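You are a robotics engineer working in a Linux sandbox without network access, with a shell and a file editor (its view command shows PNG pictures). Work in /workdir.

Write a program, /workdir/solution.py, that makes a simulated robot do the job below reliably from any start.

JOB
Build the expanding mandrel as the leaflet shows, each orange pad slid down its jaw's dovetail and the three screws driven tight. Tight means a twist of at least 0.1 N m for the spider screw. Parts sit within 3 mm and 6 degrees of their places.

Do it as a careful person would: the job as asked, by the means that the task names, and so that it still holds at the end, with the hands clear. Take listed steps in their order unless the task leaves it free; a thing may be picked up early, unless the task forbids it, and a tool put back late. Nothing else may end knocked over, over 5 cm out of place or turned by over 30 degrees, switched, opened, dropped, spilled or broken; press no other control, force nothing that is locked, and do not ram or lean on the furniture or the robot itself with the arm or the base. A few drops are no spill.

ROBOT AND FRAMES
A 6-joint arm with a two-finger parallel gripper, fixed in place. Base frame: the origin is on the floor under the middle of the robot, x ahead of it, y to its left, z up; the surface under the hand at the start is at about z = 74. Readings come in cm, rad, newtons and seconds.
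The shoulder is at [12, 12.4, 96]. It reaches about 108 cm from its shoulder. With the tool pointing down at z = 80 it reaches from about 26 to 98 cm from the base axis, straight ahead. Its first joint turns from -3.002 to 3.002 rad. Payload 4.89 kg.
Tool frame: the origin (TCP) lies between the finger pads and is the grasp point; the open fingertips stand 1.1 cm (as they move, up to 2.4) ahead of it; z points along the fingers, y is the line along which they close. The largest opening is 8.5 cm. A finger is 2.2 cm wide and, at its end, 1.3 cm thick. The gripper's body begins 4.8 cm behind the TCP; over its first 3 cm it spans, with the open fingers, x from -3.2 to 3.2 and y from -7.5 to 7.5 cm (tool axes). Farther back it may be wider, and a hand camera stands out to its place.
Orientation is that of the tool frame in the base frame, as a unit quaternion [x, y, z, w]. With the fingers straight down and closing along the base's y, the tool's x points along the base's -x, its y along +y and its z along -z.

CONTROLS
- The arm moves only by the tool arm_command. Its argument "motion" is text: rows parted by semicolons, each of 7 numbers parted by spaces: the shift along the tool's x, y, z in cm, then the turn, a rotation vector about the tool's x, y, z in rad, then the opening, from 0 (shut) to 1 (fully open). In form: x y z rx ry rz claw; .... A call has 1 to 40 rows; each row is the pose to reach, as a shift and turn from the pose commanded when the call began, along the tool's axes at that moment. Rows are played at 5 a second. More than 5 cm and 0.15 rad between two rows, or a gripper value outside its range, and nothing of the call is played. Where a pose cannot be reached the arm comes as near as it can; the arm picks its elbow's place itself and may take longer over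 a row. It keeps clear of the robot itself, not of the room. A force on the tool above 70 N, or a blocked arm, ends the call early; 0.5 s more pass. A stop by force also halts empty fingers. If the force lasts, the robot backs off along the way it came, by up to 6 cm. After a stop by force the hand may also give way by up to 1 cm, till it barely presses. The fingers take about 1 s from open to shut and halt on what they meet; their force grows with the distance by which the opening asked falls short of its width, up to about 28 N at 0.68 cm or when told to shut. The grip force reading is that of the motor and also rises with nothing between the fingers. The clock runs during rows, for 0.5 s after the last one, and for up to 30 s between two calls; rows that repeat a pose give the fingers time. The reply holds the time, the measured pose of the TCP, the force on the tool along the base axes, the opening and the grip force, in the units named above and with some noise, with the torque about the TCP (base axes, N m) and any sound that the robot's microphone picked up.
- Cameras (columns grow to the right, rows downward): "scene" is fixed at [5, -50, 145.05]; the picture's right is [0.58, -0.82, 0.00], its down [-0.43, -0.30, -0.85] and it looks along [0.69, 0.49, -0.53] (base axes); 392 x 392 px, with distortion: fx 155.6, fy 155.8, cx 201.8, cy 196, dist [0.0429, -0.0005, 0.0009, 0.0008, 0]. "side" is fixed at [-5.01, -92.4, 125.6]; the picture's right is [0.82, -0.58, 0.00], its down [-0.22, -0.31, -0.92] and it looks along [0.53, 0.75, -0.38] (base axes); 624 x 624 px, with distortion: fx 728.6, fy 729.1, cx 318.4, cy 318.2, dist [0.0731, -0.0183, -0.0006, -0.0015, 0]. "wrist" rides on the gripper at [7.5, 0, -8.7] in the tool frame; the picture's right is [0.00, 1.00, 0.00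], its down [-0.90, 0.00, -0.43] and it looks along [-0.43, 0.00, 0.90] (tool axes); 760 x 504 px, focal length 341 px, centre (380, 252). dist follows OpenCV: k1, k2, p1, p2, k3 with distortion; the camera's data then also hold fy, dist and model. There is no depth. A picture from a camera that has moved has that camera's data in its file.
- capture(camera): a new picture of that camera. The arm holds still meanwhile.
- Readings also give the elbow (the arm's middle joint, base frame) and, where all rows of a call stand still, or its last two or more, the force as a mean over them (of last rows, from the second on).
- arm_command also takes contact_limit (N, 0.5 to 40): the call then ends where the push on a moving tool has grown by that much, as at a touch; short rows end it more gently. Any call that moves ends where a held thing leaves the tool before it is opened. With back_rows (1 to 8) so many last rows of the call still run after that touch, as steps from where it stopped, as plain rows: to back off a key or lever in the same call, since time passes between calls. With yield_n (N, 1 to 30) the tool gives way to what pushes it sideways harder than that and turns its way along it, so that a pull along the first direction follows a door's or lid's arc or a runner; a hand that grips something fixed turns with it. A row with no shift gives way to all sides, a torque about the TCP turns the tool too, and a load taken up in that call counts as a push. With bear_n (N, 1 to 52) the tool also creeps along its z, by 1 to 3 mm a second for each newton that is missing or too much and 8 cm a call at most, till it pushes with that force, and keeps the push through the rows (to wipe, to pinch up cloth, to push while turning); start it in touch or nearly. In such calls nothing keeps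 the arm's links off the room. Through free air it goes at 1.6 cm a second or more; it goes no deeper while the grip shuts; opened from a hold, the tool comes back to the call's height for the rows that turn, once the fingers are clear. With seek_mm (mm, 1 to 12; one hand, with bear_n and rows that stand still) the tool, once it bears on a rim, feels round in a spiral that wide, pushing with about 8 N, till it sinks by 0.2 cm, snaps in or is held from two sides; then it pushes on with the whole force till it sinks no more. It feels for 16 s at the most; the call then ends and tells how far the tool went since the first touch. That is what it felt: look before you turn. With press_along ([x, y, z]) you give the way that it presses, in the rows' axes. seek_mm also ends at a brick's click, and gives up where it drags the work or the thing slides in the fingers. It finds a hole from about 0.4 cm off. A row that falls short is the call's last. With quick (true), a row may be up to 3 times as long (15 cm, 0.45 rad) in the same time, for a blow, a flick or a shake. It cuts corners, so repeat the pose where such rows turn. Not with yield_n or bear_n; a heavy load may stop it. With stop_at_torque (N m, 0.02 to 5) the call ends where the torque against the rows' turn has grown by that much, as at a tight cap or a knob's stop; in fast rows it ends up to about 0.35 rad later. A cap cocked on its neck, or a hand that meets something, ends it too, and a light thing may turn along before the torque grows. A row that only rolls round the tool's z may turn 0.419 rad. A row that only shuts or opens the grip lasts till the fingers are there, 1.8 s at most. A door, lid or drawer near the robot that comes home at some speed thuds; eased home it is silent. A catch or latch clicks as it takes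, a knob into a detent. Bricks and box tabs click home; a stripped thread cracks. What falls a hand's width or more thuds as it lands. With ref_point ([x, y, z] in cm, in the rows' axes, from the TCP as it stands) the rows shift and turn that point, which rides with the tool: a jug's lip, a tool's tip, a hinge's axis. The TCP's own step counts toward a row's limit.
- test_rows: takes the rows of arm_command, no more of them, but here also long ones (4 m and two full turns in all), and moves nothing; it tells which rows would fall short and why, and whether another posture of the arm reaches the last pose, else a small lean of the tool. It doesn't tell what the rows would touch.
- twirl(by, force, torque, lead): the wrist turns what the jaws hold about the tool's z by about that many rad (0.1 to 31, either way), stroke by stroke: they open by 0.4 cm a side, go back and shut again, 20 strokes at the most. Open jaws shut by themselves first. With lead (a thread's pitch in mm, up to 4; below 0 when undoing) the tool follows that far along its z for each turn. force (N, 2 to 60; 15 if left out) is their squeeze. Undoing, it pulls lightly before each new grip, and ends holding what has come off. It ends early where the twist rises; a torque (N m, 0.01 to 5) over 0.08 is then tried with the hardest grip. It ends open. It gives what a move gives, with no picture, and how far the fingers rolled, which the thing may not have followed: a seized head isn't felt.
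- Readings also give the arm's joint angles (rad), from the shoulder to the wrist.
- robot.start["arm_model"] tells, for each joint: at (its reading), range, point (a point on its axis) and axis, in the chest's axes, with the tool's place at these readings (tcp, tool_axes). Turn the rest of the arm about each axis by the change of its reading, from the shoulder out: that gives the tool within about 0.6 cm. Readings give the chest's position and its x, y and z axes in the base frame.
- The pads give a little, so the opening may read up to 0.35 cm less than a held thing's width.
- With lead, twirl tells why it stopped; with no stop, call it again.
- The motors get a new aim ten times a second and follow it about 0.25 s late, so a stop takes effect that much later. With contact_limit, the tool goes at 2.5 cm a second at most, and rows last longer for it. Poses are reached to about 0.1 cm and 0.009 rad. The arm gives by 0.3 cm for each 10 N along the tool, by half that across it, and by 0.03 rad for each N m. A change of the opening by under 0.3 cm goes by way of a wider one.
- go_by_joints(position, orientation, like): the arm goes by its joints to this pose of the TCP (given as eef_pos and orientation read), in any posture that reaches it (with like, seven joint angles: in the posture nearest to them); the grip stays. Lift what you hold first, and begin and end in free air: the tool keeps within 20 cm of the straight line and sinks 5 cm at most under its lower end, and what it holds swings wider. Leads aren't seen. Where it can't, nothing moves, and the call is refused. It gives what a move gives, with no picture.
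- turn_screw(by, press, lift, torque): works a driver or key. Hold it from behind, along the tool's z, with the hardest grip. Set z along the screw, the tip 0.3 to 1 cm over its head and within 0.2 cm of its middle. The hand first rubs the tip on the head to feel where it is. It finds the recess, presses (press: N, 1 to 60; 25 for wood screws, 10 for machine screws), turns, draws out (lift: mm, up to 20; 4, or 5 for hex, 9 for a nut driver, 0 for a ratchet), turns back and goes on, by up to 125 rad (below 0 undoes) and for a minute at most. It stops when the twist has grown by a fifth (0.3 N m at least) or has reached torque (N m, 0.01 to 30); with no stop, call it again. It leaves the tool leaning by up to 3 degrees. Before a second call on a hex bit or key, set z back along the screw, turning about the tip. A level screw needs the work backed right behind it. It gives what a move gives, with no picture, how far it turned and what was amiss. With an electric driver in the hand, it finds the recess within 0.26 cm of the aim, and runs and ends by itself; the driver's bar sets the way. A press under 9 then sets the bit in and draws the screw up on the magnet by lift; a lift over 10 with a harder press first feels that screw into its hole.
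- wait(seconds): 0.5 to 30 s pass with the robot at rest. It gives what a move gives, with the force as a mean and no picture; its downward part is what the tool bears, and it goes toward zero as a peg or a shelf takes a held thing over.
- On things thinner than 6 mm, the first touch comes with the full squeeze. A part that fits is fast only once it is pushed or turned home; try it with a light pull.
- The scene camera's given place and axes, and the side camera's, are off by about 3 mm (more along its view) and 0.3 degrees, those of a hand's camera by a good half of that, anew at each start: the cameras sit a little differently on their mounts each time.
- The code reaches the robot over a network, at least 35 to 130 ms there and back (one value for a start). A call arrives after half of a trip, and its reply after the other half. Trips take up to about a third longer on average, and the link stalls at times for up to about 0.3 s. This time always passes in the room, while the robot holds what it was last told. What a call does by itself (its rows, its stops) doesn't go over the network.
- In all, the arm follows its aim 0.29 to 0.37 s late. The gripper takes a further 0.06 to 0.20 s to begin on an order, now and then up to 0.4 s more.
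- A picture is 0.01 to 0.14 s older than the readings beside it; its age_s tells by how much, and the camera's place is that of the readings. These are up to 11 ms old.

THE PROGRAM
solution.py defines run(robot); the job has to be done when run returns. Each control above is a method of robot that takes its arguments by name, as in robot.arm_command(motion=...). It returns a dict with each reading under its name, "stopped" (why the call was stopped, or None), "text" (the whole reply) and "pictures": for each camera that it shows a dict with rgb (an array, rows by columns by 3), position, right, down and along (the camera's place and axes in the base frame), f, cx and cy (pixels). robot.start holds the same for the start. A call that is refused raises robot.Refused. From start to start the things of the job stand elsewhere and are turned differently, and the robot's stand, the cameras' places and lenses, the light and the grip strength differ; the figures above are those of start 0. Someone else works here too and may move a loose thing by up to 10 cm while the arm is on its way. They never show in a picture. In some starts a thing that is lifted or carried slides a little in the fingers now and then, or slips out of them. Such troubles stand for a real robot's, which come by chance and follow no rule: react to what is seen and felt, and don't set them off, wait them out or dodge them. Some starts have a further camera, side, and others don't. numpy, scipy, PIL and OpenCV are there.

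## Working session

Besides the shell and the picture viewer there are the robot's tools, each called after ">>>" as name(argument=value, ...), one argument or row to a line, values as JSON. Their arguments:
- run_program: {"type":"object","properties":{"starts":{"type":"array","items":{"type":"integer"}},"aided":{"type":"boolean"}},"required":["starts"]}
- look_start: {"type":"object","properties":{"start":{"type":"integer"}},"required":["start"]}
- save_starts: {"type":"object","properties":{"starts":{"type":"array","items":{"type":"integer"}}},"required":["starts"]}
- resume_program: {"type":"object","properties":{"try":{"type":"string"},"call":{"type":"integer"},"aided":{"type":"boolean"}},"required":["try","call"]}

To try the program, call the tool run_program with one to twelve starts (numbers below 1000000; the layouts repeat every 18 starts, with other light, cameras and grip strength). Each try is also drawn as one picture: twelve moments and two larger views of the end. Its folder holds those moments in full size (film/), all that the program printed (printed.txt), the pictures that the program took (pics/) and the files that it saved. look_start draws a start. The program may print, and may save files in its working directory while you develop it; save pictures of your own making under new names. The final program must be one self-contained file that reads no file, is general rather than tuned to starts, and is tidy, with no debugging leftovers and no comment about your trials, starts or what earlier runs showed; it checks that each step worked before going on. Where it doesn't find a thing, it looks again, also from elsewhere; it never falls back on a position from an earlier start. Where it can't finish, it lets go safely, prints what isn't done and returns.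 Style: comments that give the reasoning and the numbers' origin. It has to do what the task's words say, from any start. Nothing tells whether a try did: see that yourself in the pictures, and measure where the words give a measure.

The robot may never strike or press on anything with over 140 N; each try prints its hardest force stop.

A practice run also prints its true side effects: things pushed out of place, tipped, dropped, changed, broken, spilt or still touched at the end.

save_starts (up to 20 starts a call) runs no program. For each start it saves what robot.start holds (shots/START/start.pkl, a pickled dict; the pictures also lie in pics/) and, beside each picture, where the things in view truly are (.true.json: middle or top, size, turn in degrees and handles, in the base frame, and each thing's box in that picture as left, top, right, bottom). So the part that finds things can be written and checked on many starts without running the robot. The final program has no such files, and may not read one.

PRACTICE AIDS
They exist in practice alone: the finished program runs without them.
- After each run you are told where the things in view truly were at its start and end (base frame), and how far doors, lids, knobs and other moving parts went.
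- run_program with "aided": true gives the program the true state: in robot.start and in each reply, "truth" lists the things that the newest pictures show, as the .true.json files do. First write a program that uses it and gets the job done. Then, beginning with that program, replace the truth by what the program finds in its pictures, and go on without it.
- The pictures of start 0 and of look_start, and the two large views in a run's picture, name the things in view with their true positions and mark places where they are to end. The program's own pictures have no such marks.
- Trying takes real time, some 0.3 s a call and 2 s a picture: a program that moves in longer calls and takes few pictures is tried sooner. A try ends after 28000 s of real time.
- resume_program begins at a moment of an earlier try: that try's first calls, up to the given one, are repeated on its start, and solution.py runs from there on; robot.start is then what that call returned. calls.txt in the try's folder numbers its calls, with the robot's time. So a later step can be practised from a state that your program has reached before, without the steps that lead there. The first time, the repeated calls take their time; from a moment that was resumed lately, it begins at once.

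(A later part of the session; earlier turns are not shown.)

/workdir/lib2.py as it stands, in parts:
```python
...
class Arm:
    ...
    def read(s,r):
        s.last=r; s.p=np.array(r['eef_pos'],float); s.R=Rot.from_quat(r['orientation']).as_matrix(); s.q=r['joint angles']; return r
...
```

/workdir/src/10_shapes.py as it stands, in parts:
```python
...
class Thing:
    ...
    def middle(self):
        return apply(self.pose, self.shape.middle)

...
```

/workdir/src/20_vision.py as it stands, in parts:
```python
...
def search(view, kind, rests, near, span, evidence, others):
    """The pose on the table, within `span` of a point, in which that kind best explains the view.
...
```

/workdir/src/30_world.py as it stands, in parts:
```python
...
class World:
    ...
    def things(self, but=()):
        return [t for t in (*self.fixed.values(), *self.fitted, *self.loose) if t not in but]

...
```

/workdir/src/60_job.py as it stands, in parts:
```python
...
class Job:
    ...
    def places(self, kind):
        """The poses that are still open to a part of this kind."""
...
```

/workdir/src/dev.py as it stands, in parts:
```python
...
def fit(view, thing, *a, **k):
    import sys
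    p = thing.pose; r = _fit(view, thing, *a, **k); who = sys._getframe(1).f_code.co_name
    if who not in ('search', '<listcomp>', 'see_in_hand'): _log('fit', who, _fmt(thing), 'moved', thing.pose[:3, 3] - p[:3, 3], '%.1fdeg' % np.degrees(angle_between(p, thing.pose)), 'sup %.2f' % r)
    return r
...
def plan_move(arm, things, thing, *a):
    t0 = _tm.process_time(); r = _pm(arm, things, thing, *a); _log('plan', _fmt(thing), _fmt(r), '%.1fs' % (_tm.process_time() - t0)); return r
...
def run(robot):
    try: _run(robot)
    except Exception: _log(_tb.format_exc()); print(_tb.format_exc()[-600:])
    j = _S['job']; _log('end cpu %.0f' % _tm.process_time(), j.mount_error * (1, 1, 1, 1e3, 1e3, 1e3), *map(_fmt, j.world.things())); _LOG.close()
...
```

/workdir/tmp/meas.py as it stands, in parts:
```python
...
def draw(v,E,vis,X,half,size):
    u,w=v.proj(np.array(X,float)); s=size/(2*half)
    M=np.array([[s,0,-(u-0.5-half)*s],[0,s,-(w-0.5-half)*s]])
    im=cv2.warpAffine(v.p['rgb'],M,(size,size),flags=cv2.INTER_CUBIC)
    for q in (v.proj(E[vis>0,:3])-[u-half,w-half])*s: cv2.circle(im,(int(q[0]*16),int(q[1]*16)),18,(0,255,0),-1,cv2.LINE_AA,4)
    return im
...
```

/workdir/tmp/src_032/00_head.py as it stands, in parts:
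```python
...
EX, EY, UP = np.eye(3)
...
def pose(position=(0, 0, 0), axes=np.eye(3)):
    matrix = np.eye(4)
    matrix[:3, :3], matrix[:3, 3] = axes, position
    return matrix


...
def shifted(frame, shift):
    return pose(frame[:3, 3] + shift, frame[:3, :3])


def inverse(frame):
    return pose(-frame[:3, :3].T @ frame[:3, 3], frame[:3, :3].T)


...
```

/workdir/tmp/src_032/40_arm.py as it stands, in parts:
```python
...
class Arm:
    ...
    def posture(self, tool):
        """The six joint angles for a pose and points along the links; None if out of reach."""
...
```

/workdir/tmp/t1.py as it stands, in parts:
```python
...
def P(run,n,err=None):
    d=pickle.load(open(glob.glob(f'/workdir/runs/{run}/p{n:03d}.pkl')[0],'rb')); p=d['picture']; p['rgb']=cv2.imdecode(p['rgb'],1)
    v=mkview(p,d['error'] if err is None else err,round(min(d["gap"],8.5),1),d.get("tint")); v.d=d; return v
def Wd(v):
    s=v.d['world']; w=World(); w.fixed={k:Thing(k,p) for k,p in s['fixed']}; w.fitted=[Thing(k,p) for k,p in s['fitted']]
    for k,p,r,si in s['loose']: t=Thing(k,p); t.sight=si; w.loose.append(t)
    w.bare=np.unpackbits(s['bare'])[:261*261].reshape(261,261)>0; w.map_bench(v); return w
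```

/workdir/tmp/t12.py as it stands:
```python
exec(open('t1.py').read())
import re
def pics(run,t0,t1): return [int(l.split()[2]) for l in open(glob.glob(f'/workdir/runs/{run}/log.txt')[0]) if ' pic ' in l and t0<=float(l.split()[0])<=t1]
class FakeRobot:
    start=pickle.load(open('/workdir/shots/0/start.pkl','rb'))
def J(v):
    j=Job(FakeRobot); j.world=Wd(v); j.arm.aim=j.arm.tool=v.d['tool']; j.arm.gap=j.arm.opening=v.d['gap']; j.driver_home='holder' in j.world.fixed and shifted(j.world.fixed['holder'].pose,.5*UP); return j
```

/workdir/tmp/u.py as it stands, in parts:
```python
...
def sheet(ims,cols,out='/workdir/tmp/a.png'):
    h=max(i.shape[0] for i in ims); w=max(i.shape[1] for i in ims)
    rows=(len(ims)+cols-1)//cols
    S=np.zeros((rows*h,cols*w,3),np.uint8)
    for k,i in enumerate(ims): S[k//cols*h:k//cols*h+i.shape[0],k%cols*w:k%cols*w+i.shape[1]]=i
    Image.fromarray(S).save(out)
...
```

```bash
cd /workdir && cat > tmp/ev.sh <<'E'
#!/bin/sh
# ev.sh RUN t0 t1 : key events
awk -v a=$2 -v b=$3 '$1>=a && $1<=b' /workdir/runs/$1/log.txt | grep -E 'INJECTED|left the tool|< (examine|take|insert|accept|set_down|find_on_base|stand_driver|drive) |guess |slant (T|F)|Trace|Error|blocked|70 N|plan <' | sed -E 's/ +/ /g; s/stopped in row [0-9]+: //; s/; the comm.*//; s/cost[0-9.]+ //; s/ s[0-9]+>/>/g; s/< //' | cut -c1-${4:-100}
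E
chmod +x tmp/ev.sh; T=$(grep -m1 INJECTED runs/033_start132/log.txt | awk '{print $1}'); tmp/ev.sh 033_start132 $T 3000 150 | awk '{k=$2 $3 $4 $5; if (c[k]++<3) print}' | head -36
```

```text
 563 stop [80.56 19.69 92.16] INJECTED left the tool jaw
 611 fit best_guess <jaw [85.49 15.87 83.52] y17.2 r1> moved [-0.06 0.17 0.21] 6.8deg sup 0.12
 611 fit best_guess <jaw [85.52 15.95 83.47] y18.8 r1> moved [ 0.03 0.08 -0.05] 1.6deg sup 0.13
 611 fit best_guess <jaw [85.53 15.95 83.48] y19.1 r1> moved [ 0.01 -0. 0.02] 1.3deg sup 0.14
 611 fit best_guess <jaw [84.7 16.37 84.52] y-122.5 r4> moved [-0.05 0.05 0.07] 5.4deg sup 0.15
 611 fit best_guess <jaw [84.75 16.46 84.48] y-121.3 r4> moved [ 0.05 0.09 -0.04] 2.7deg sup 0.14
 611 fit best_guess <jaw [84.75 16.45 84.49] y-121.9 r4> moved [-0. -0.01 0. ] 0.3deg sup 0.14
 611 fit best_guess <jaw [85.85 16.57 83.23] y-33.7 r1> moved [ 0.35 -0.02 -0.15] 10.8deg sup 0.14
 611 fit best_guess <jaw [85.79 16.57 83.23] y-33.0 r1> moved [-0.05 -0. -0. ] 3.1deg sup 0.15
 611 fit best_guess <jaw [85.82 16.58 83.17] y-32.8 r1> moved [ 0.03 0.02 -0.05] 0.5deg sup 0.15
 611 fit best_guess <jaw [79.68 19.82 86.67] y116.1 r3> moved [ 0.13 -0.39 0.29] 7.4deg sup 0.20
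 611 fit best_guess <jaw [79.79 19.83 86.69] y103.0 r3> moved [0.11 0.01 0.02] 4.0deg sup 0.20
 611 fit best_guess <jaw [79.75 19.86 86.66] y107.3 r3> moved [-0.04 0.03 -0.03] 2.1deg sup 0.21
 611 fit best_guess <jaw [80.39 22.24 86.59] y-131.3 r5> moved [-0.27 -0.11 0.4 ] 13.3deg sup 0.23
 611 fit best_guess <jaw [80.23 22.3 86.61] y-127.5 r5> moved [-0.17 0.06 0.03] 4.7deg sup 0.24
 611 fit best_guess <jaw [80.18 22.34 86.55] y-125.9 r5> moved [-0.05 0.04 -0.07] 1.8deg sup 0.22
 611 fit best_guess <jaw [78.6 23.32 83.77] y-39.7 r0> moved [-0.55 0.54 -0.11] 7.3deg sup 0.24
 611 fit best_guess <jaw [78.52 23.25 83.76] y-36.8 r0> moved [-0.09 -0.07 -0.01] 3.7deg sup 0.25
 611 fit best_guess <jaw [78.57 23.21 83.76] y-37.1 r0> moved [ 0.06 -0.04 0. ] 0.6deg sup 0.26
 611 fit best_guess <jaw [79.7 20.75 86.48] y27.3 r4> moved [-0.16 0.2 -0.28] 7.8deg sup 0.21
 611 fit best_guess <jaw [79.9 20.93 86.61] y27.2 r4> moved [0.21 0.18 0.12] 4.8deg sup 0.21
 611 fit best_guess <jaw [80.05 20.87 86.73] y29.0 r4> moved [ 0.15 -0.06 0.13] 2.0deg sup 0.21
 611 fit best_guess <jaw [79.98 22.34 86.7 ] y53.3 r4> moved [-0.25 0.44 -0.8 ] 7.4deg sup 0.21
 611 fit best_guess <jaw [79.94 22.45 86.47] y58.0 r4> moved [-0.04 0.11 -0.24] 8.2deg sup 0.24
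 611 fit best_guess <jaw [79.86 22.41 86.37] y54.2 r4> moved [-0.08 -0.04 -0.09] 3.1deg sup 0.25
 611 fit best_guess <jaw [80.39 21.64 86.79] y108.8 r3> moved [ 0.17 0.14 -0.32] 7.2deg sup 0.21
 611 fit best_guess <jaw [80.37 21.72 86.54] y126.9 r3> moved [-0.02 0.08 -0.24] 3.2deg sup 0.22
 611 fit best_guess <jaw [80.34 21.77 86.44] y129.6 r3> moved [-0.03 0.05 -0.1 ] 2.0deg sup 0.22
 611 fit best_guess <jaw [77.6 20.3 85.66] y71.6 r3> moved [-0.41 0.11 -0.47] 5.3deg sup 0.25
 611 fit best_guess <jaw [77.37 20.3 85.38] y68.8 r3> moved [-0.24 0. -0.28] 3.8deg sup 0.24
 611 fit best_guess <jaw [77.35 20.37 85.36] y66.8 r3> moved [-0.02 0.07 -0.02] 1.7deg sup 0.26
 611 fit best_guess <jaw [80.28 22.02 86.95] y153.8 r5> moved [ 0.02 -0.41 0.18] 8.8deg sup 0.21
 611 fit best_guess <jaw [80.23 21.87 87.03] y150.7 r5> moved [-0.05 -0.15 0.07] 5.3deg sup 0.24
 611 fit best_guess <jaw [80.24 21.87 87.12] y147.9 r5> moved [0.01 0. 0.1 ] 4.2deg sup 0.27
 611 fit best_guess <jaw [81.34 23.41 84.16] y-44.1 r2> moved [ 0.35 -0.13 -0.14] 17.7deg sup 0.19
 611 fit best_guess <jaw [81.31 23.38 83.93] y-43.5 r2> moved [-0.02 -0.03 -0.23] 4.5deg sup 0.21
```

```bash
cd /workdir && sed -i 's/| grep -E/| grep -v " fit " | grep -E/' tmp/ev.sh && sed -i "s/'<listcomp>', 'see_in_hand'/'<listcomp>', 'best_guess', 'measure_slant'/" src/dev.py; tmp/ev.sh 033_start132 563 3000 110 | awk '{k=$2 $3 $4 $5; if (c[k]++<2) print}' | head -14; echo; T=$(grep -m1 INJECTED runs/033_start137/log.txt | awk '{print $1}'); tmp/ev.sh 033_start137 $T 3000 110 | awk '{k=$2 $3 $4 $5; if (c[k]++<2) print}' | head -30
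```

```text
 563 stop [80.56 19.69 92.16] INJECTED left the tool jaw
 611 guess 9 28 None None None 22s []
 611 find_on_base = None
 644 examine <jaw [80.56 27.71 75.18] y139.7 r2> = True
 644 plan <jaw [80.56 27.71 75.18] y139.7 r2> Plan(jaw open5.4 pitch0.4) 1.4s
 666 take Plan(jaw open5.4 pitch0.4) = False
 678 examine <jaw [80.59 27.65 75.18] y139.7 r2> = True
 678 plan <jaw [80.59 27.65 75.18] y139.7 r2> Plan(jaw open5.4 pitch0.4) 1.1s
 706 take Plan(jaw open5.4 pitch0.4) = False
 713 examine <jaw [80.61 27.35 75.18] y135.1 r2> = True
 713 plan <jaw [80.61 27.35 75.18] y135.1 r2> Plan(jaw open5.4 pitch0.4) 1.5s
 735 examine <jaw [88.41 13.49 75.18] y139.7 r2> = False
 757 examine <jaw [90.17 16.37 78.2 ] y140.6 r5> = True
 765 examine <jaw [90.14 16.57 78.2 ] y-39.9 r5> = True

 219 stop [67.51 24.42 86.08] INJECTED left the tool jaw
 245 find_on_base = None
 255 examine <jaw [83.52 22.25 74. ] y122.9 r0> = True
 255 plan <jaw [83.52 22.25 74. ] y122.9 r0> Plan(jaw open3.7 pitch-0.1) 0.1s
 280 take Plan(jaw open3.7 pitch-0.1) = True
 302 insert [60.85 38.28 76.6 ] = 0.00
 308 accept <jaw [60.81 38.27 76.6 ] y134.9 r0> True = True
 320 examine <jaw [74.63 20.79 76.53] y-134.2 r3> = True
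 323 examine <jaw [85.48 15.4 74. ] y0.1 r0> = True
 323 plan <jaw [85.48 15.4 74. ] y0.1 r0> Plan(jaw open3.7 pitch0.0) 0.1s
 337 take Plan(jaw open3.7 pitch0.0) = True
 343 stop [74.13 32.61 91.82] INJECTED left the tool jaw
 370 find_on_base = None
 377 examine <jaw [81.86 8.51 74. ] y-53.0 r0> = True
 377 plan <jaw [81.86 8.51 74. ] y-53.0 r0> Plan(jaw open3.7 pitch0.0) 0.1s
 390 take Plan(jaw open3.7 pitch0.0) = True
 409 insert [69.94 29.18 76.6 ] = 0.03
 416 accept <jaw [69.84 29.32 76.6 ] y-45.0 r0> True = True
 437 examine <jaw [89. 24.16 75.18] y-107.9 r2> = False
 459 examine <jaw [82.46 33.36 75.18] y117.1 r2> = True
 465 examine <jaw [93.5 11.62 74. ] y-95.1 r0> = True
 465 plan <jaw [93.5 11.62 74. ] y-95.1 r0> Plan(jaw open3.7 pitch0.0) 0.1s
 483 stop [93.68 11.75 85.29] goal [63.76 27.62 85.68] [0.3, 0.6, -0.1] gap 0.0 the held thing left the tool
 529 examine <jaw [74.68 20.86 76.53] y-133.7 r3> = True
 529 plan <jaw [74.68 20.86 76.53] y-133.7 r3> Plan(jaw open3.7 pitch0.8) 0.7s
 541 take Plan(jaw open3.7 pitch0.8) = False
 550 examine <jaw [95.54 10.29 75.18] y-119.1 r2> = True
 570 examine <jaw [88.14 26.69 75.18] y-31.5 r2> = False
 586 examine <jaw [82.47 33.29 75.18] y117.5 r2> = True
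 586 plan <jaw [82.47 33.29 75.18] y117.5 r2> None 8.1s
```

```bash
cd /workdir && awk '$1>=644 && $1<=800' runs/033_start132/log.txt | grep -E 'stop|pic|in_place' | sed -E 's/ +/ /g; s/stopped in row [0-9]+: //' | cut -c1-110 | head -16; cd tmp; cat > t59.py <<'E'
exec(open('t12.py').read())
ims=[]
def one(run,n,X,half=8):
    v=P(run,n); w=Wd(v); T=[t for t in w.loose if np.linalg.norm(t.middle-X)<half]
    im=draw(v,T,X,half,300,[t for t in w.things() if t not in T]); cv2.putText(im,run[9:]+' %d'%n,(3,15),0,.5,(255,255,0)); ims.append(im)
    print(n,[(t['centre'],t['tilt'],t['yaw']) for t in v.d['truth'] or [] if np.linalg.norm(np.array(t['centre'])-X)<half and 'jaw' in t['name']])
for n in pics('033_start132',640,715)[-4:]: one('033_start132',n,np.array((81,28,75.)))
for n in pics('033_start137',525,545)[:2]: one('033_start137',n,np.array((75,21,75.)))
for n in pics('033_start137',575,590)[:2]: one('033_start137',n,np.array((82,33,75.)),11)
sheet(ims,4)
E
python3 t59.py
```

```text
 644 pic 69 [81.75 29.26 90.91] [-0.79 -0. ]
 656 pic 70 [82.36 29.87 81.34] [0.86 0.4 ]
 656 fit is_in_place <jaw [80.46 27.69 75.18] y135.7 r2 s0> moved [-0.1 -0.02 0. ] 4.0deg sup 0.53
 656 < is_in_place <jaw [80.56 27.71 75.18] y139.7 r2 s12> = True
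 668 pic 71 [80.73 28.99 86.89] [ 0.86 -0. ]
 678 pic 72 [81.38 29.52 90.97] [-0.7 0. ]
 689 pic 73 [82.45 29.92 81.48] [0.86 0.4 ]
 689 fit is_in_place <jaw [80.52 27.64 75.18] y135.9 r2 s0> moved [-0.08 -0. 0. ] 3.8deg sup 0.52
 689 < is_in_place <jaw [80.59 27.65 75.18] y139.7 r2 s13> = True
 708 pic 74 [80.76 28.98 86.91] [0.87 0. ]
 713 pic 75 [80.88 30.16 90.95] [2.44 0. ]
 720 pic 76 [82.66 29.3 81.45] [0.79 0.4 ]
 720 fit is_in_place <jaw [80.55 27.64 75.18] y135.9 r2 s0> moved [-0.06 0.29 0. ] 0.8deg sup 0.44
 720 < is_in_place <jaw [80.61 27.35 75.18] y135.1 r2 s11> = True
 735 pic 77 [87. 17.72 86.59] [2.36 0.35]
 738 pic 78 [88.05 16.91 88.32] [2.89 0.35]
72 [([82.3, 29.3, 75.7], 73, 135.0), ([76.6, 25.3, 78.7], 0, 15.0)]
73 [([82.3, 29.3, 75.7], 73, 135.0), ([76.6, 25.3, 78.7], 0, 15.0)]
74 [([82.3, 29.3, 75.7], 73, 136.0), ([76.6, 25.3, 78.7], 0, 15.0)]
75 [([82.3, 29.3, 75.7], 73, 136.0), ([76.6, 25.3, 78.7], 0, 15.0)]
66 [([73.3, 19.4, 76.1], 102, -134.0)]
67 [([73.3, 19.4, 76.1], 102, -134.0)]
74 [([87.7, 24.4, 76.3], 39, -45.0), ([84.5, 34.1, 75.7], 76, 117.0)]
```

View /workdir/tmp/a.png

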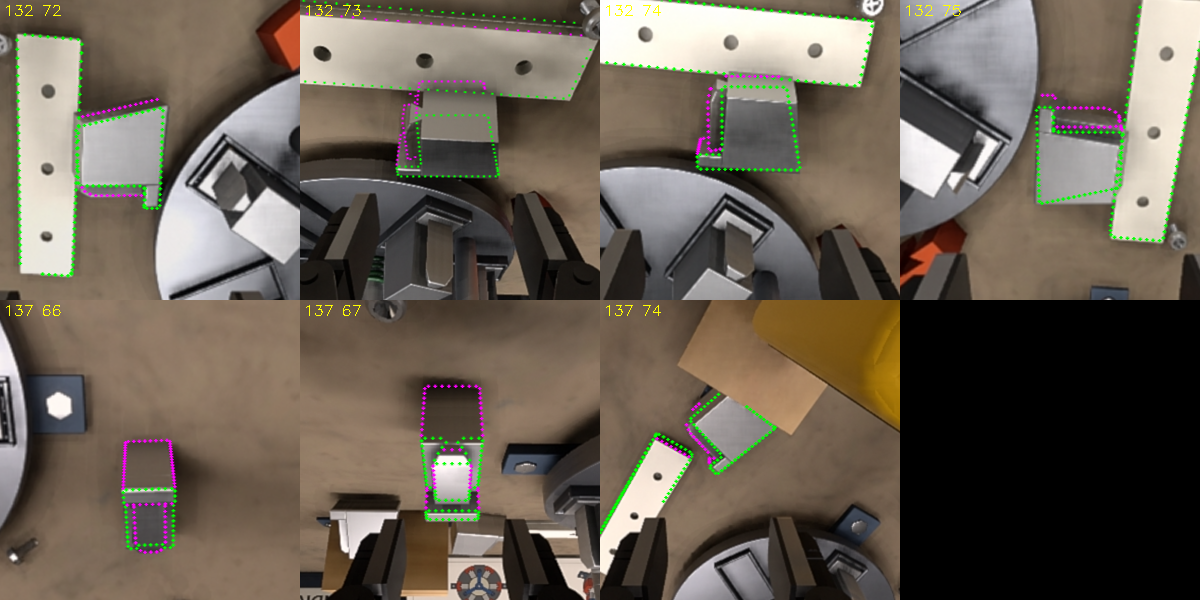

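```bash
cd /workdir && head -3 runs/033_start137/calls.txt | cut -c1-200; grep -E ' (53[6-9]|54[01])(\.[0-9]+)? ?s' runs/033_start137/calls.txt | cut -c1-160 | head; awk '$1>=529 && $1<=545' runs/033_start137/log.txt | sed -E 's/ +/ /g' | cut -c1-130 | head; echo; tmp/ev.sh 033_start137 586 3000 100 | awk '{k=$2 $3 $4 $5 $NF; if (c[k]++<1) print}' | head -24
```

```text
1 4.8 s arm_command
2 8.8 s arm_command
3 8.9 s capture
227 539.8 s arm_command
228 541.2 s arm_command
229 541.3 s capture
 529 pic 66 [73.64 19.77 92.68] [0.78 0. ]
 529 see 4.8s +<jaw [95.54 10.32 75.18] y-118.3 r2 s10>
 529 < examine <jaw [74.68 20.86 76.53] y-133.7 r3 s13> = True
 529 > plan_detour <jaw [74.68 20.86 76.53] y-133.7 r3 s13>
 529 plan <jaw [74.68 20.86 76.53] y-133.7 r3 s13> Plan(jaw cost0.2 open3.7 pitch0.8) 0.7s
 529 < plan_detour = Plan(jaw cost0.2 open3.7 pitch0.8)
 541 pic 67 [71.43 17.6 82.12] [-2.34 0.75]
 541 fit is_in_place <jaw [74.97 21.13 76.53] y-134.2 r3 s0> moved [0.3 0.27 0. ] 0.5deg sup 0.78
 541 < is_in_place <jaw [74.68 20.86 76.53] y-133.7 r3 s13> = False
 541 < take Plan(jaw cost0.2 open3.7 pitch0.8) = False

 586 examine <jaw [82.47 33.29 75.18] y117.5 r2> = True
 586 plan <jaw [82.47 33.29 75.18] y117.5 r2> None 8.1s
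 586 plan <jaw [82.47 33.29 75.18] y117.5 r2> Plan(jaw open6.5 pitch0.1) 0.4s
 605 take Plan(jaw open6.5 pitch0.1) = False
 615 examine <jaw [95.52 10.33 75.18] y-119.2 r2> = True
 615 plan <jaw [95.52 10.33 75.18] y-119.2 r2> Plan(jaw open5.4 pitch-0.8) 0.5s
 643 take Plan(jaw open5.4 pitch-0.8) = True
 662 set_down = <jaw [81. 11. 74.] y-150.0 r0>
 664 examine <jaw [80.85 11.16 74. ] y-150.1 r0> = True
 664 plan <jaw [80.85 11.16 74. ] y-150.1 r0> Plan(jaw open3.7 pitch0.0) 0.1s
 683 take Plan(jaw open3.7 pitch0.0) = True
 702 insert [63.73 27.52 76.6 ] = -0.00
 709 accept <jaw [63.75 27.62 76.6 ] y-104.2 r0> True = True
 721 examine <jaw [74.72 20.89 76.53] y-134.7 r3> = True
 721 plan <jaw [74.72 20.89 76.53] y-134.7 r3> Plan(jaw open3.7 pitch0.8) 0.5s
 729 take Plan(jaw open3.7 pitch0.8) = False
 746 examine <jaw [89.15 23.93 75.18] y63.0 r1> = False
 764 examine <jaw [82.46 33.29 75.18] y117.2 r2> = True
 764 plan <jaw [82.46 33.29 75.18] y117.2 r2> None 9.5s
 764 plan <jaw [82.46 33.29 75.18] y117.2 r2> Plan(jaw open6.5 pitch0.1) 0.5s
 798 examine <jaw [89. 24. 75.18] y-109.1 r2> = True
 817 examine <jaw [89. 24. 75.18] y-109.1 r2> = False
 827 examine <jaw [74.69 20.87 76.53] y-133.6 r3> = True
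 827 plan <jaw [74.69 20.87 76.53] y-133.6 r3> Plan(jaw open3.7 pitch0.8) 0.4s
```

```bash
cd /workdir && for r in 135 141 138; do echo == $r; T=$(grep 'INJECTED.*driver' runs/033_start$r/log.txt | awk '{print $1}'); tmp/ev.sh 033_start$r $T 3000 125 | awk '{k=$2 $3 $NF; if (c[k]++<2) print}' | head -12; done; for r in 142 143 145; do grep -h -A3 'INJECTED.*driver' runs/033_start$r/log.txt | grep -E 'INJ' | cut -c1-90; tmp/ev.sh 033_start$r 0 3000 125 | grep -E 'guess|stand_dr' | head -3; done
```

```text
== 135
 1429 stop [ 79.17 19.99 103.41] INJECTED left the tool driver
 1456 examine <driver [85.81 10.78 76.2 ] y-169.8 r1> = False
 1456 stand_driver = None
== 141
 1793 stop [ 85.54 24.32 104.33] INJECTED left the tool driver
 1831 examine <driver [66.95 50.9 76.2 ] y-48.1 r1> = True
 1831 plan <driver [66.95 50.9 76.2 ] y-48.1 r1> None 0.9s
 1831 stand_driver = None
 1840 examine <driver [67.51 50.96 76.2 ] y-48.6 r1> = True
 1840 plan <driver [67.51 50.96 76.2 ] y-48.6 r1> None 0.9s
 1840 stand_driver = None
 1869 plan <driver [66.84 50.81 76.2 ] y-46.8 r1> None 1.1s
 1883 plan <driver [67.32 50.75 76.2 ] y-48.1 r1> None 1.0s
 1900 plan <driver [66.84 50.84 76.2 ] y-46.9 r1> None 1.2s
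 1914 plan <driver [67.31 50.72 76.2 ] y-48.0 r1> None 0.7s
 1945 plan <driver [67.14 50.59 76.2 ] y-47.2 r1> None 1.1s
== 138
 1910 stop [ 73.11 9.71 102.79] INJECTED left the tool driver
 1939 examine <driver [89.14 -2.88 76.2 ] y160.6 r1> = True
 1939 plan <driver [89.14 -2.88 76.2 ] y160.6 r1> Plan(driver open5.5 pitch-0.4) 0.2s
 1952 take Plan(driver open5.5 pitch-0.4) = True
 1986 insert [80.88 9.36 74.5 ] = -0.37
 1991 stand_driver = None
 1991 plan <driver [80.88 9.36 74.5 ] y45.0 r0> Plan(driver open5.5 pitch0.0) 0.2s
 2007 take Plan(driver open5.5 pitch0.0) = True
 2050 drove [ 50.42 8.83 103. ] [0.9, 0.2, 0.0] [0.01, -0.11, 0.04] the force on the tool passed its limit at 70 N (the readi
 2054 drove [ 50.48 8.83 102.92] [0.4, 0.7, -1.8] [-0.01, -0.14, 0.01] the force on the tool passed its limit at 70 N (the re
 2112 drive = False
 2198 drive = False
 1231   stop [ 87.01   9.52 102.55] INJECTED left the tool driver
 706 guess 9 30 None None None 22s [([68.4, 27.3, 75.7], 0, 90.0)]
 984 guess 9 4 None None None 11s []
 1356   stop [ 65.38   8.59 103.29] INJECTED left the tool driver
 1257   stop [ 85.8   14.37 100.64] INJECTED left the tool driver
 647 guess 9 30 <pad [62.82 35.09 75.05] y-105.4 r1> [62.91 33.39 75.04] tilt 90 26s [([63.0, 33.4, 75.0], 90, 3.0)]
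```

```bash
cd /workdir; for r in 142 143 145; do T=$(grep 'INJECTED.*driver' runs/033_start$r/log.txt | awk '{print $1}'); echo == $r; tmp/ev.sh 033_start$r $T 3000 70 | head -5 | tail -4 | tr '\n' ';'; echo; done; awk '$1>=1939 && $1<=2060' runs/033_start138/log.txt | grep -E 'stop|drove' | sed -E 's/ +/ /g; s/stopped in row [0-9]+: //' | cut -c1-120 | head -12;  grep -c 'blocked' runs/033_start138/log.txt; cd tmp; cat > t60.py <<'E'
exec(open('t12.py').read())
ims=[]
def one(run,n,X,half=8):
    v=P(run,n); w=Wd(v); T=[t for t in w.loose if np.linalg.norm(t.middle-X)<half and t.kind=='driver']
    im=draw(v,T,X,half,300,[t for t in w.things() if t not in T]); cv2.putText(im,run[9:]+' %d'%n,(3,15),0,.5,(255,255,0)); ims.append(im)
for n in pics('033_start135',1429,1460)[-3:]: one('033_start135',n,np.array((80,18,76.)),20)
for n in pics('033_start141',1820,1841)[-2:]: one('033_start141',n,np.array((75,58,76.)),22)
for n in pics('033_start138',1930,1940)[-1:]: one('033_start138',n,np.array((86,-12,76.)),16)
ims.append(cv2.resize(cv2.imread(sorted(glob.glob('/workdir/runs/033_start135/film/*'))[-1])[...,::-1],(300,300)))
ims.append(cv2.resize(cv2.imread(sorted(glob.glob('/workdir/runs/033_start138/film/*'))[-1])[...,::-1],(300,300)))
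sheet(ims,4)
E
python3 t60.py
```

```text
== 142
 1238 plan <driver [90.97 9.47 74.5 ] y45.2 r0> Plan(driver open5.5 pi; 1249 take Plan(driver open5.5 pitch0.0) = True; 1269 drive = True; 1292 drive = True;
== 143
 1425 insert [95.94 9.37 74.5 ] = 1.29; 1430 plan <driver [95.94 9.37 74.5 ] y45.3 r0> Plan(driver open5.5 pi; 1440 take Plan(driver open5.5 pitch0.2) = True; 1464 drive = True;
== 145
 1264 plan <driver [85.84 14.37 74.5 ] y45.1 r0> Plan(driver open5.5 p; 1273 take Plan(driver open5.5 pitch0.0) = True; 1298 drive = True; 1318 drive = True;
 2023 stop [ 50.49 8.56 103.29] goal [ 50.43 8.57 101.99] [0.0, 0.2, -3.4] gap 4.2 the 
 2034 stop [ 50.61 8.6 103.18] goal [ 50.61 8.57 101.99] [-0.1, 0.8, -2.8] gap 4.2 the 
 2047 stop [ 50.38 8.72 103.17] goal [ 50.43 8.75 101.99] [0.6, 0.6, -2.7] gap 4.2 the 
 2050 drove [ 50.42 8.83 103. ] [0.9, 0.2, 0.0] [0.01, -0.11, 0.04] the force on the tool passed its limit at 70 N (the 
 2054 drove [ 50.48 8.83 102.92] [0.4, 0.7, -1.8] [-0.01, -0.14, 0.01] the force on the tool passed its limit at 70 N (t
12
```

View /workdir/tmp/a.png

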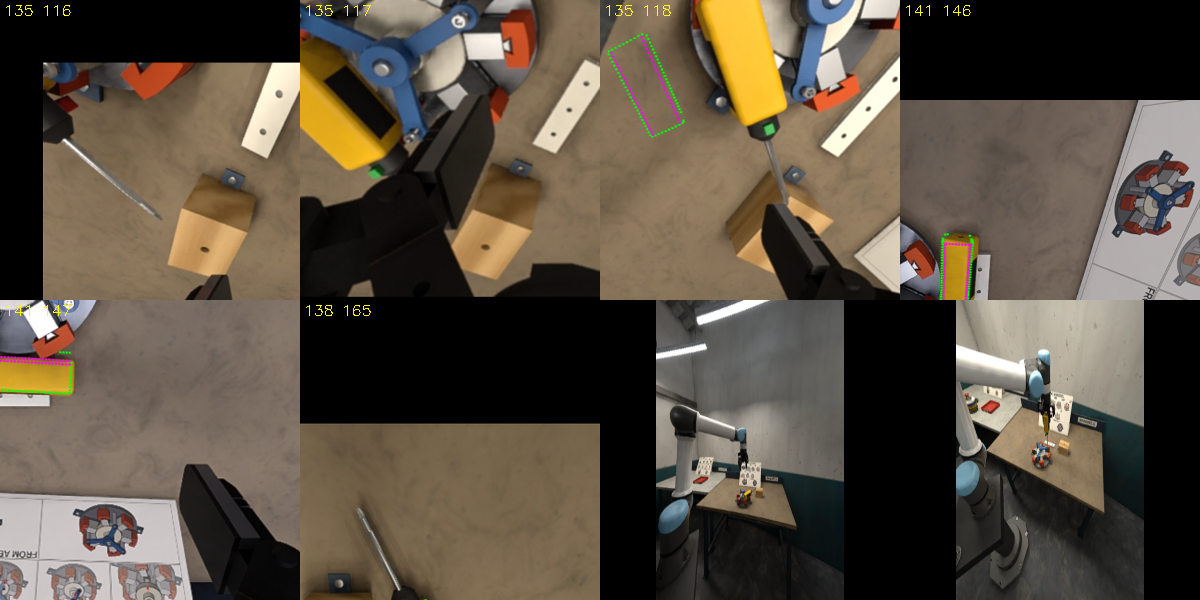

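```bash
cd /workdir && grep -E 'blocked' runs/033_start138/log.txt | sed -E 's/ +/ /g; s/stopped in row [0-9]+: //' | cut -c1-170 | head -3; T=$(grep -m1 blocked runs/033_start138/log.txt | awk '{print $1}'); tmp/ev.sh 033_start138 2198 $T 90 | tail -6; echo == 139;  T=$(grep -m1 -E 'INJECTED.*screw|70 N' runs/033_start139/log.txt | awk '{print $1}'); tmp/ev.sh 033_start139 $T 3000 140 | awk '{k=$2 $3 $NF; if (c[k]++<1) print}' | head -10;  tmp/ev.sh 033_start143 1356 1425 100
```

```text
 1505 stop [51.96 21.64 86.13] goal [51.94 21.64 84.33] [0.0, -0.1, 0.0] gap 1.09 the arm was blocked (forearm on something outside); the commanded pose is now the measur
 1512 stop [52.11 21.67 86.15] goal [52.09 21.66 84.33] [-0.6, 0.2, 0.1] gap 1.09 the arm was blocked (forearm on something outside); the commanded pose is now the measur
 1519 stop [51.97 21.59 86.25] goal [51.99 21.49 84.33] [-0.2, 0.2, 0.1] gap 1.09 the arm was blocked (forearm on something outside); the commanded pose is now the measur
== 139
 1216 stop [12.86 69.92 86.13] goal [12.9 70.03 85.58] [0.7, 0.3, 0.2] gap 1.12 the force on the tool passed its limit at 70 N (the readings
 1216 insert [12.91 70.01 82.3 ] = 0.15
 1223 accept <screw [12.87 70.02 82.3 ] y0.0 r0> True = True
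 1226 examine <screw [29.88 56.28 74. ] y-1.3 r0> = True
 1226 plan <screw [29.88 56.28 74. ] y-1.3 r0> Plan(screw open2.4 pitch0.0) 0.3s
 1240 take Plan(screw open2.4 pitch0.0) = True
 1254 insert [18.98 59.51 82.3 ] = 0.05
 1273 plan <screw [29.02 71.5 74.27] y179.6 r1> None 0.9s
 1273 plan <screw [29.02 71.5 74.27] y179.6 r1> None 5.9s
 1273 plan <screw [29.02 71.5 74.27] y179.6 r1> None 6.0s
 1356 stop [ 65.38 8.59 103.29] INJECTED left the tool driver
 1425 insert [95.94 9.37 74.5 ] = 1.29
```

```bash
cd /workdir; tmp/ev.sh 033_start138 1440 1506 110 | tail -5;  grep -E 'blocked' runs/033_start138/log.txt | awk '{print $1}' | tr '\n' ' '; tmp/ev.sh 033_start138 1560 1910 90 | grep -v blocked | head -9; echo == 139; tmp/ev.sh 033_start139 1150 1215 110 | tail -4; awk '$1>=1195 && $1<=1217' runs/033_start139/log.txt | grep stop | sed -E 's/ +/ /g' | cut -c1-120; grep -E 'screw \[(2[89]|30)\.[0-9]+ +7[012]' runs/033_start139/log.txt | grep -oE '^ *[0-9]+|[+-]?<screw \[(2[89]|30)\.[0-9]+ +7[012][^>]*>' | tr '\n' ' ' | cut -c1-400; grep INJECTED runs/033_start139/log.txt | cut -c1-90
```

```text
 1455 accept <screw [62.17 11.79 82.3 ] y34.8 r0> True = True
 1465 examine <screw [71.73 5.93 74.27] y-172.9 r1> = True
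 1465 plan <screw [71.73 5.93 74.27] y-172.9 r1> Plan(screw open2.4 pitch0.0) 0.5s
 1478 take Plan(screw open2.4 pitch0.0) = True
 1505 stop [51.96 21.64 86.13] goal [51.94 21.64 84.33] [0.0, -0.1, 0.0] gap 1.09 the arm was blocked (forearm
1505 1512 1519 1530 1535 1682 1694 1701 1717 1866 1877 1884  1576 examine <screw [49.27 29.56 74.27] y63.8 r1> = False
 1653 examine <screw [49.25 29.54 74.27] y64.1 r1> = True
 1653 plan <screw [49.25 29.54 74.27] y64.1 r1> Plan(screw open2.4 pitch0.0) 0.5s
 1668 take Plan(screw open2.4 pitch0.0) = True
 1682 stop [52.12 21.56 86.12] goal [52.11 21.52 84.32] [-0.7, 0.4, 0.2] gap 1.03 the arm 
 1694 stop [52. 21.65 86.2 ] goal [52.01 21.58 84.32] [0.2, 0.4, 0.8] gap 1.03 the arm was
 1701 stop [52.17 21.62 86.23] goal [52.16 21.61 84.32] [0.8, 0.4, 0.0] gap 1.03 the arm w
 1717 stop [51.86 21.62 86.18] goal [51.91 21.64 84.32] [0.0, 0.7, -0.5] gap 1.03 the arm 
 1726 insert [53.61 20.31 82.3 ] = None
== 139
 1179 plan <screw [29.02 71.57 74.27] y-169.3 r1> None 0.8s
 1183 examine <screw [13.41 78.12 74. ] y-1.7 r0> = True
 1183 plan <screw [13.41 78.12 74. ] y-1.7 r0> Plan(screw open2.4 pitch0.0) 0.5s
 1203 take Plan(screw open2.4 pitch0.0) = True
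 1216 stop [12.86 69.92 86.13] goal [12.9 70.03 85.58] [0.7, 0.3, 0.2] gap 1.12 stopped in row 10: the force on the tool
   54 +<screw [29.93 71.04 74.  ] y12.4 r0 s6>   342 -<screw [29.85 71.03 74.  ] y-4.2 r0 s11>   426 +<screw [29.85 71.07 74.  ] y1.1 r0 s10>   612 +<screw [29.01 71.5  74.27] y178.8 r1 s6> -<screw [29.85 71.07 74.  ] y1.1 r0 s10>  1179 <screw [29.02 71.57 74.27] y-169.3 r1 s7>  1179 <screw [29.02 71.57 74.27] y-169.3 r1 s7>  1273 <screw [29.02 71.5  74.27] y179.6 r1 s8>  1273 <screw [29.02 71.5  
  303    stop [30.19 69.49 91.8 ] INJECTED left the tool jaw
  580    stop [26.16 69.38 91.6 ] INJECTED left the tool jaw
```

```bash
cd /workdir/tmp && cat > t61.py <<'E'
exec(open('t12.py').read())
n=pics('033_start138',1465,1478)[-1]; v=P('033_start138',n); j=J(v); w=j.world
s=[t for t in w.loose if t.kind=='screw' and np.linalg.norm(t.middle[:2]-(71,6))<2][0]
p=plan_move(j.arm,w.things(),s,[j.places('screw')],True); tool=p.places[0]@inverse(p.grasp.held.pose)
for dz in (0,2.2):
    a,L_=j.arm.posture(shifted(tool,dz*UP)); print(tool[:3,3],tool[:3,2],'angles',a); print(L_.reshape(8,4,3)[[0,-1]].reshape(-1,3)[[0,1,2,3,7]].round(1).tolist())
print([(k,t.pose[:3,3].round(0).tolist()) for k,t in w.fixed.items()])
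E
python3 t61.py; ls ../runs/033_start138/film | tr '\n' ' '; grep -c . ../runs/033_start138/calls.txt; grep -h -m2 -E 'plan <screw.* r1 .*Plan' ../runs/0[23]*/log.txt | wc -l; grep -l 'forearm' ../runs/*/log.txt | tr '\n' ' '
```

```text
[52.084 21.545 84.756] [ 0.765 -0.62  -0.175] angles [0.629 0.975 2.091 4.033 2.828 0.581]
[[34.4, 20.7, 119.9], [36.8, 22.4, 80.8], [29.0, 33.2, 80.8], [33.6, 36.5, 89.0], [38.2, 32.8, 87.9]]
[52.084 21.545 84.756] [ 0.765 -0.62  -0.175] angles [0.629 0.915 2.113 3.995 2.828 0.581]
[[33.2, 19.8, 121.9], [36.8, 22.4, 83.0], [29.0, 33.2, 83.0], [33.6, 36.5, 91.2], [38.2, 32.8, 90.1]]
[('base', [55.0, 14.0, 74.0]), ('holder', [81.0, 9.0, 74.0]), ('driver', [81.0, 9.0, 74.0]), ('leaflet', [79.0, 37.0, 74.0]), ('wall', [79.0, 37.0, 74.0])]
00_0s.png 01_58s.png 02_145s.png 03_242s.png 04_375s.png 05_575s.png 06_960s.png 07_1184s.png 08_1465s.png 09_1812s.png 10_2229s.png 11_2701s.png 1243
25
../runs/023_start1/log.txt ../runs/024_start14/log.txt ../runs/033_start138/log.txt 
```

```bash
cd /workdir && python3 - <<'E'
import glob,re,collections
L=collections.Counter(); S=collections.Counter(); runs=collections.Counter()
for f in sorted(glob.glob('runs/0*/log.txt')):
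    k=None; n=0; m_=0
    for l in open(f):
        m=re.search(r'< take Plan\((\w+).*= True',l)
        if m: k=m.group(1); L[k]+=1; m_+=1
        if 'held thing left the tool' in l and k: S[k]+=1; n+=1
    if m_>15: runs[n]+=1
print({k:(S[k],L[k]) for k in L}, dict(runs))
E
```

```text
{'spring': (1, 67), 'jaw': (29, 519), 'pad': (7, 348), 'cone': (2, 51), 'spider': (1, 56), 'screw': (2, 181), 'driver': (0, 68)} {4: 2, 0: 31, 2: 8, 3: 1, 1: 8}
```

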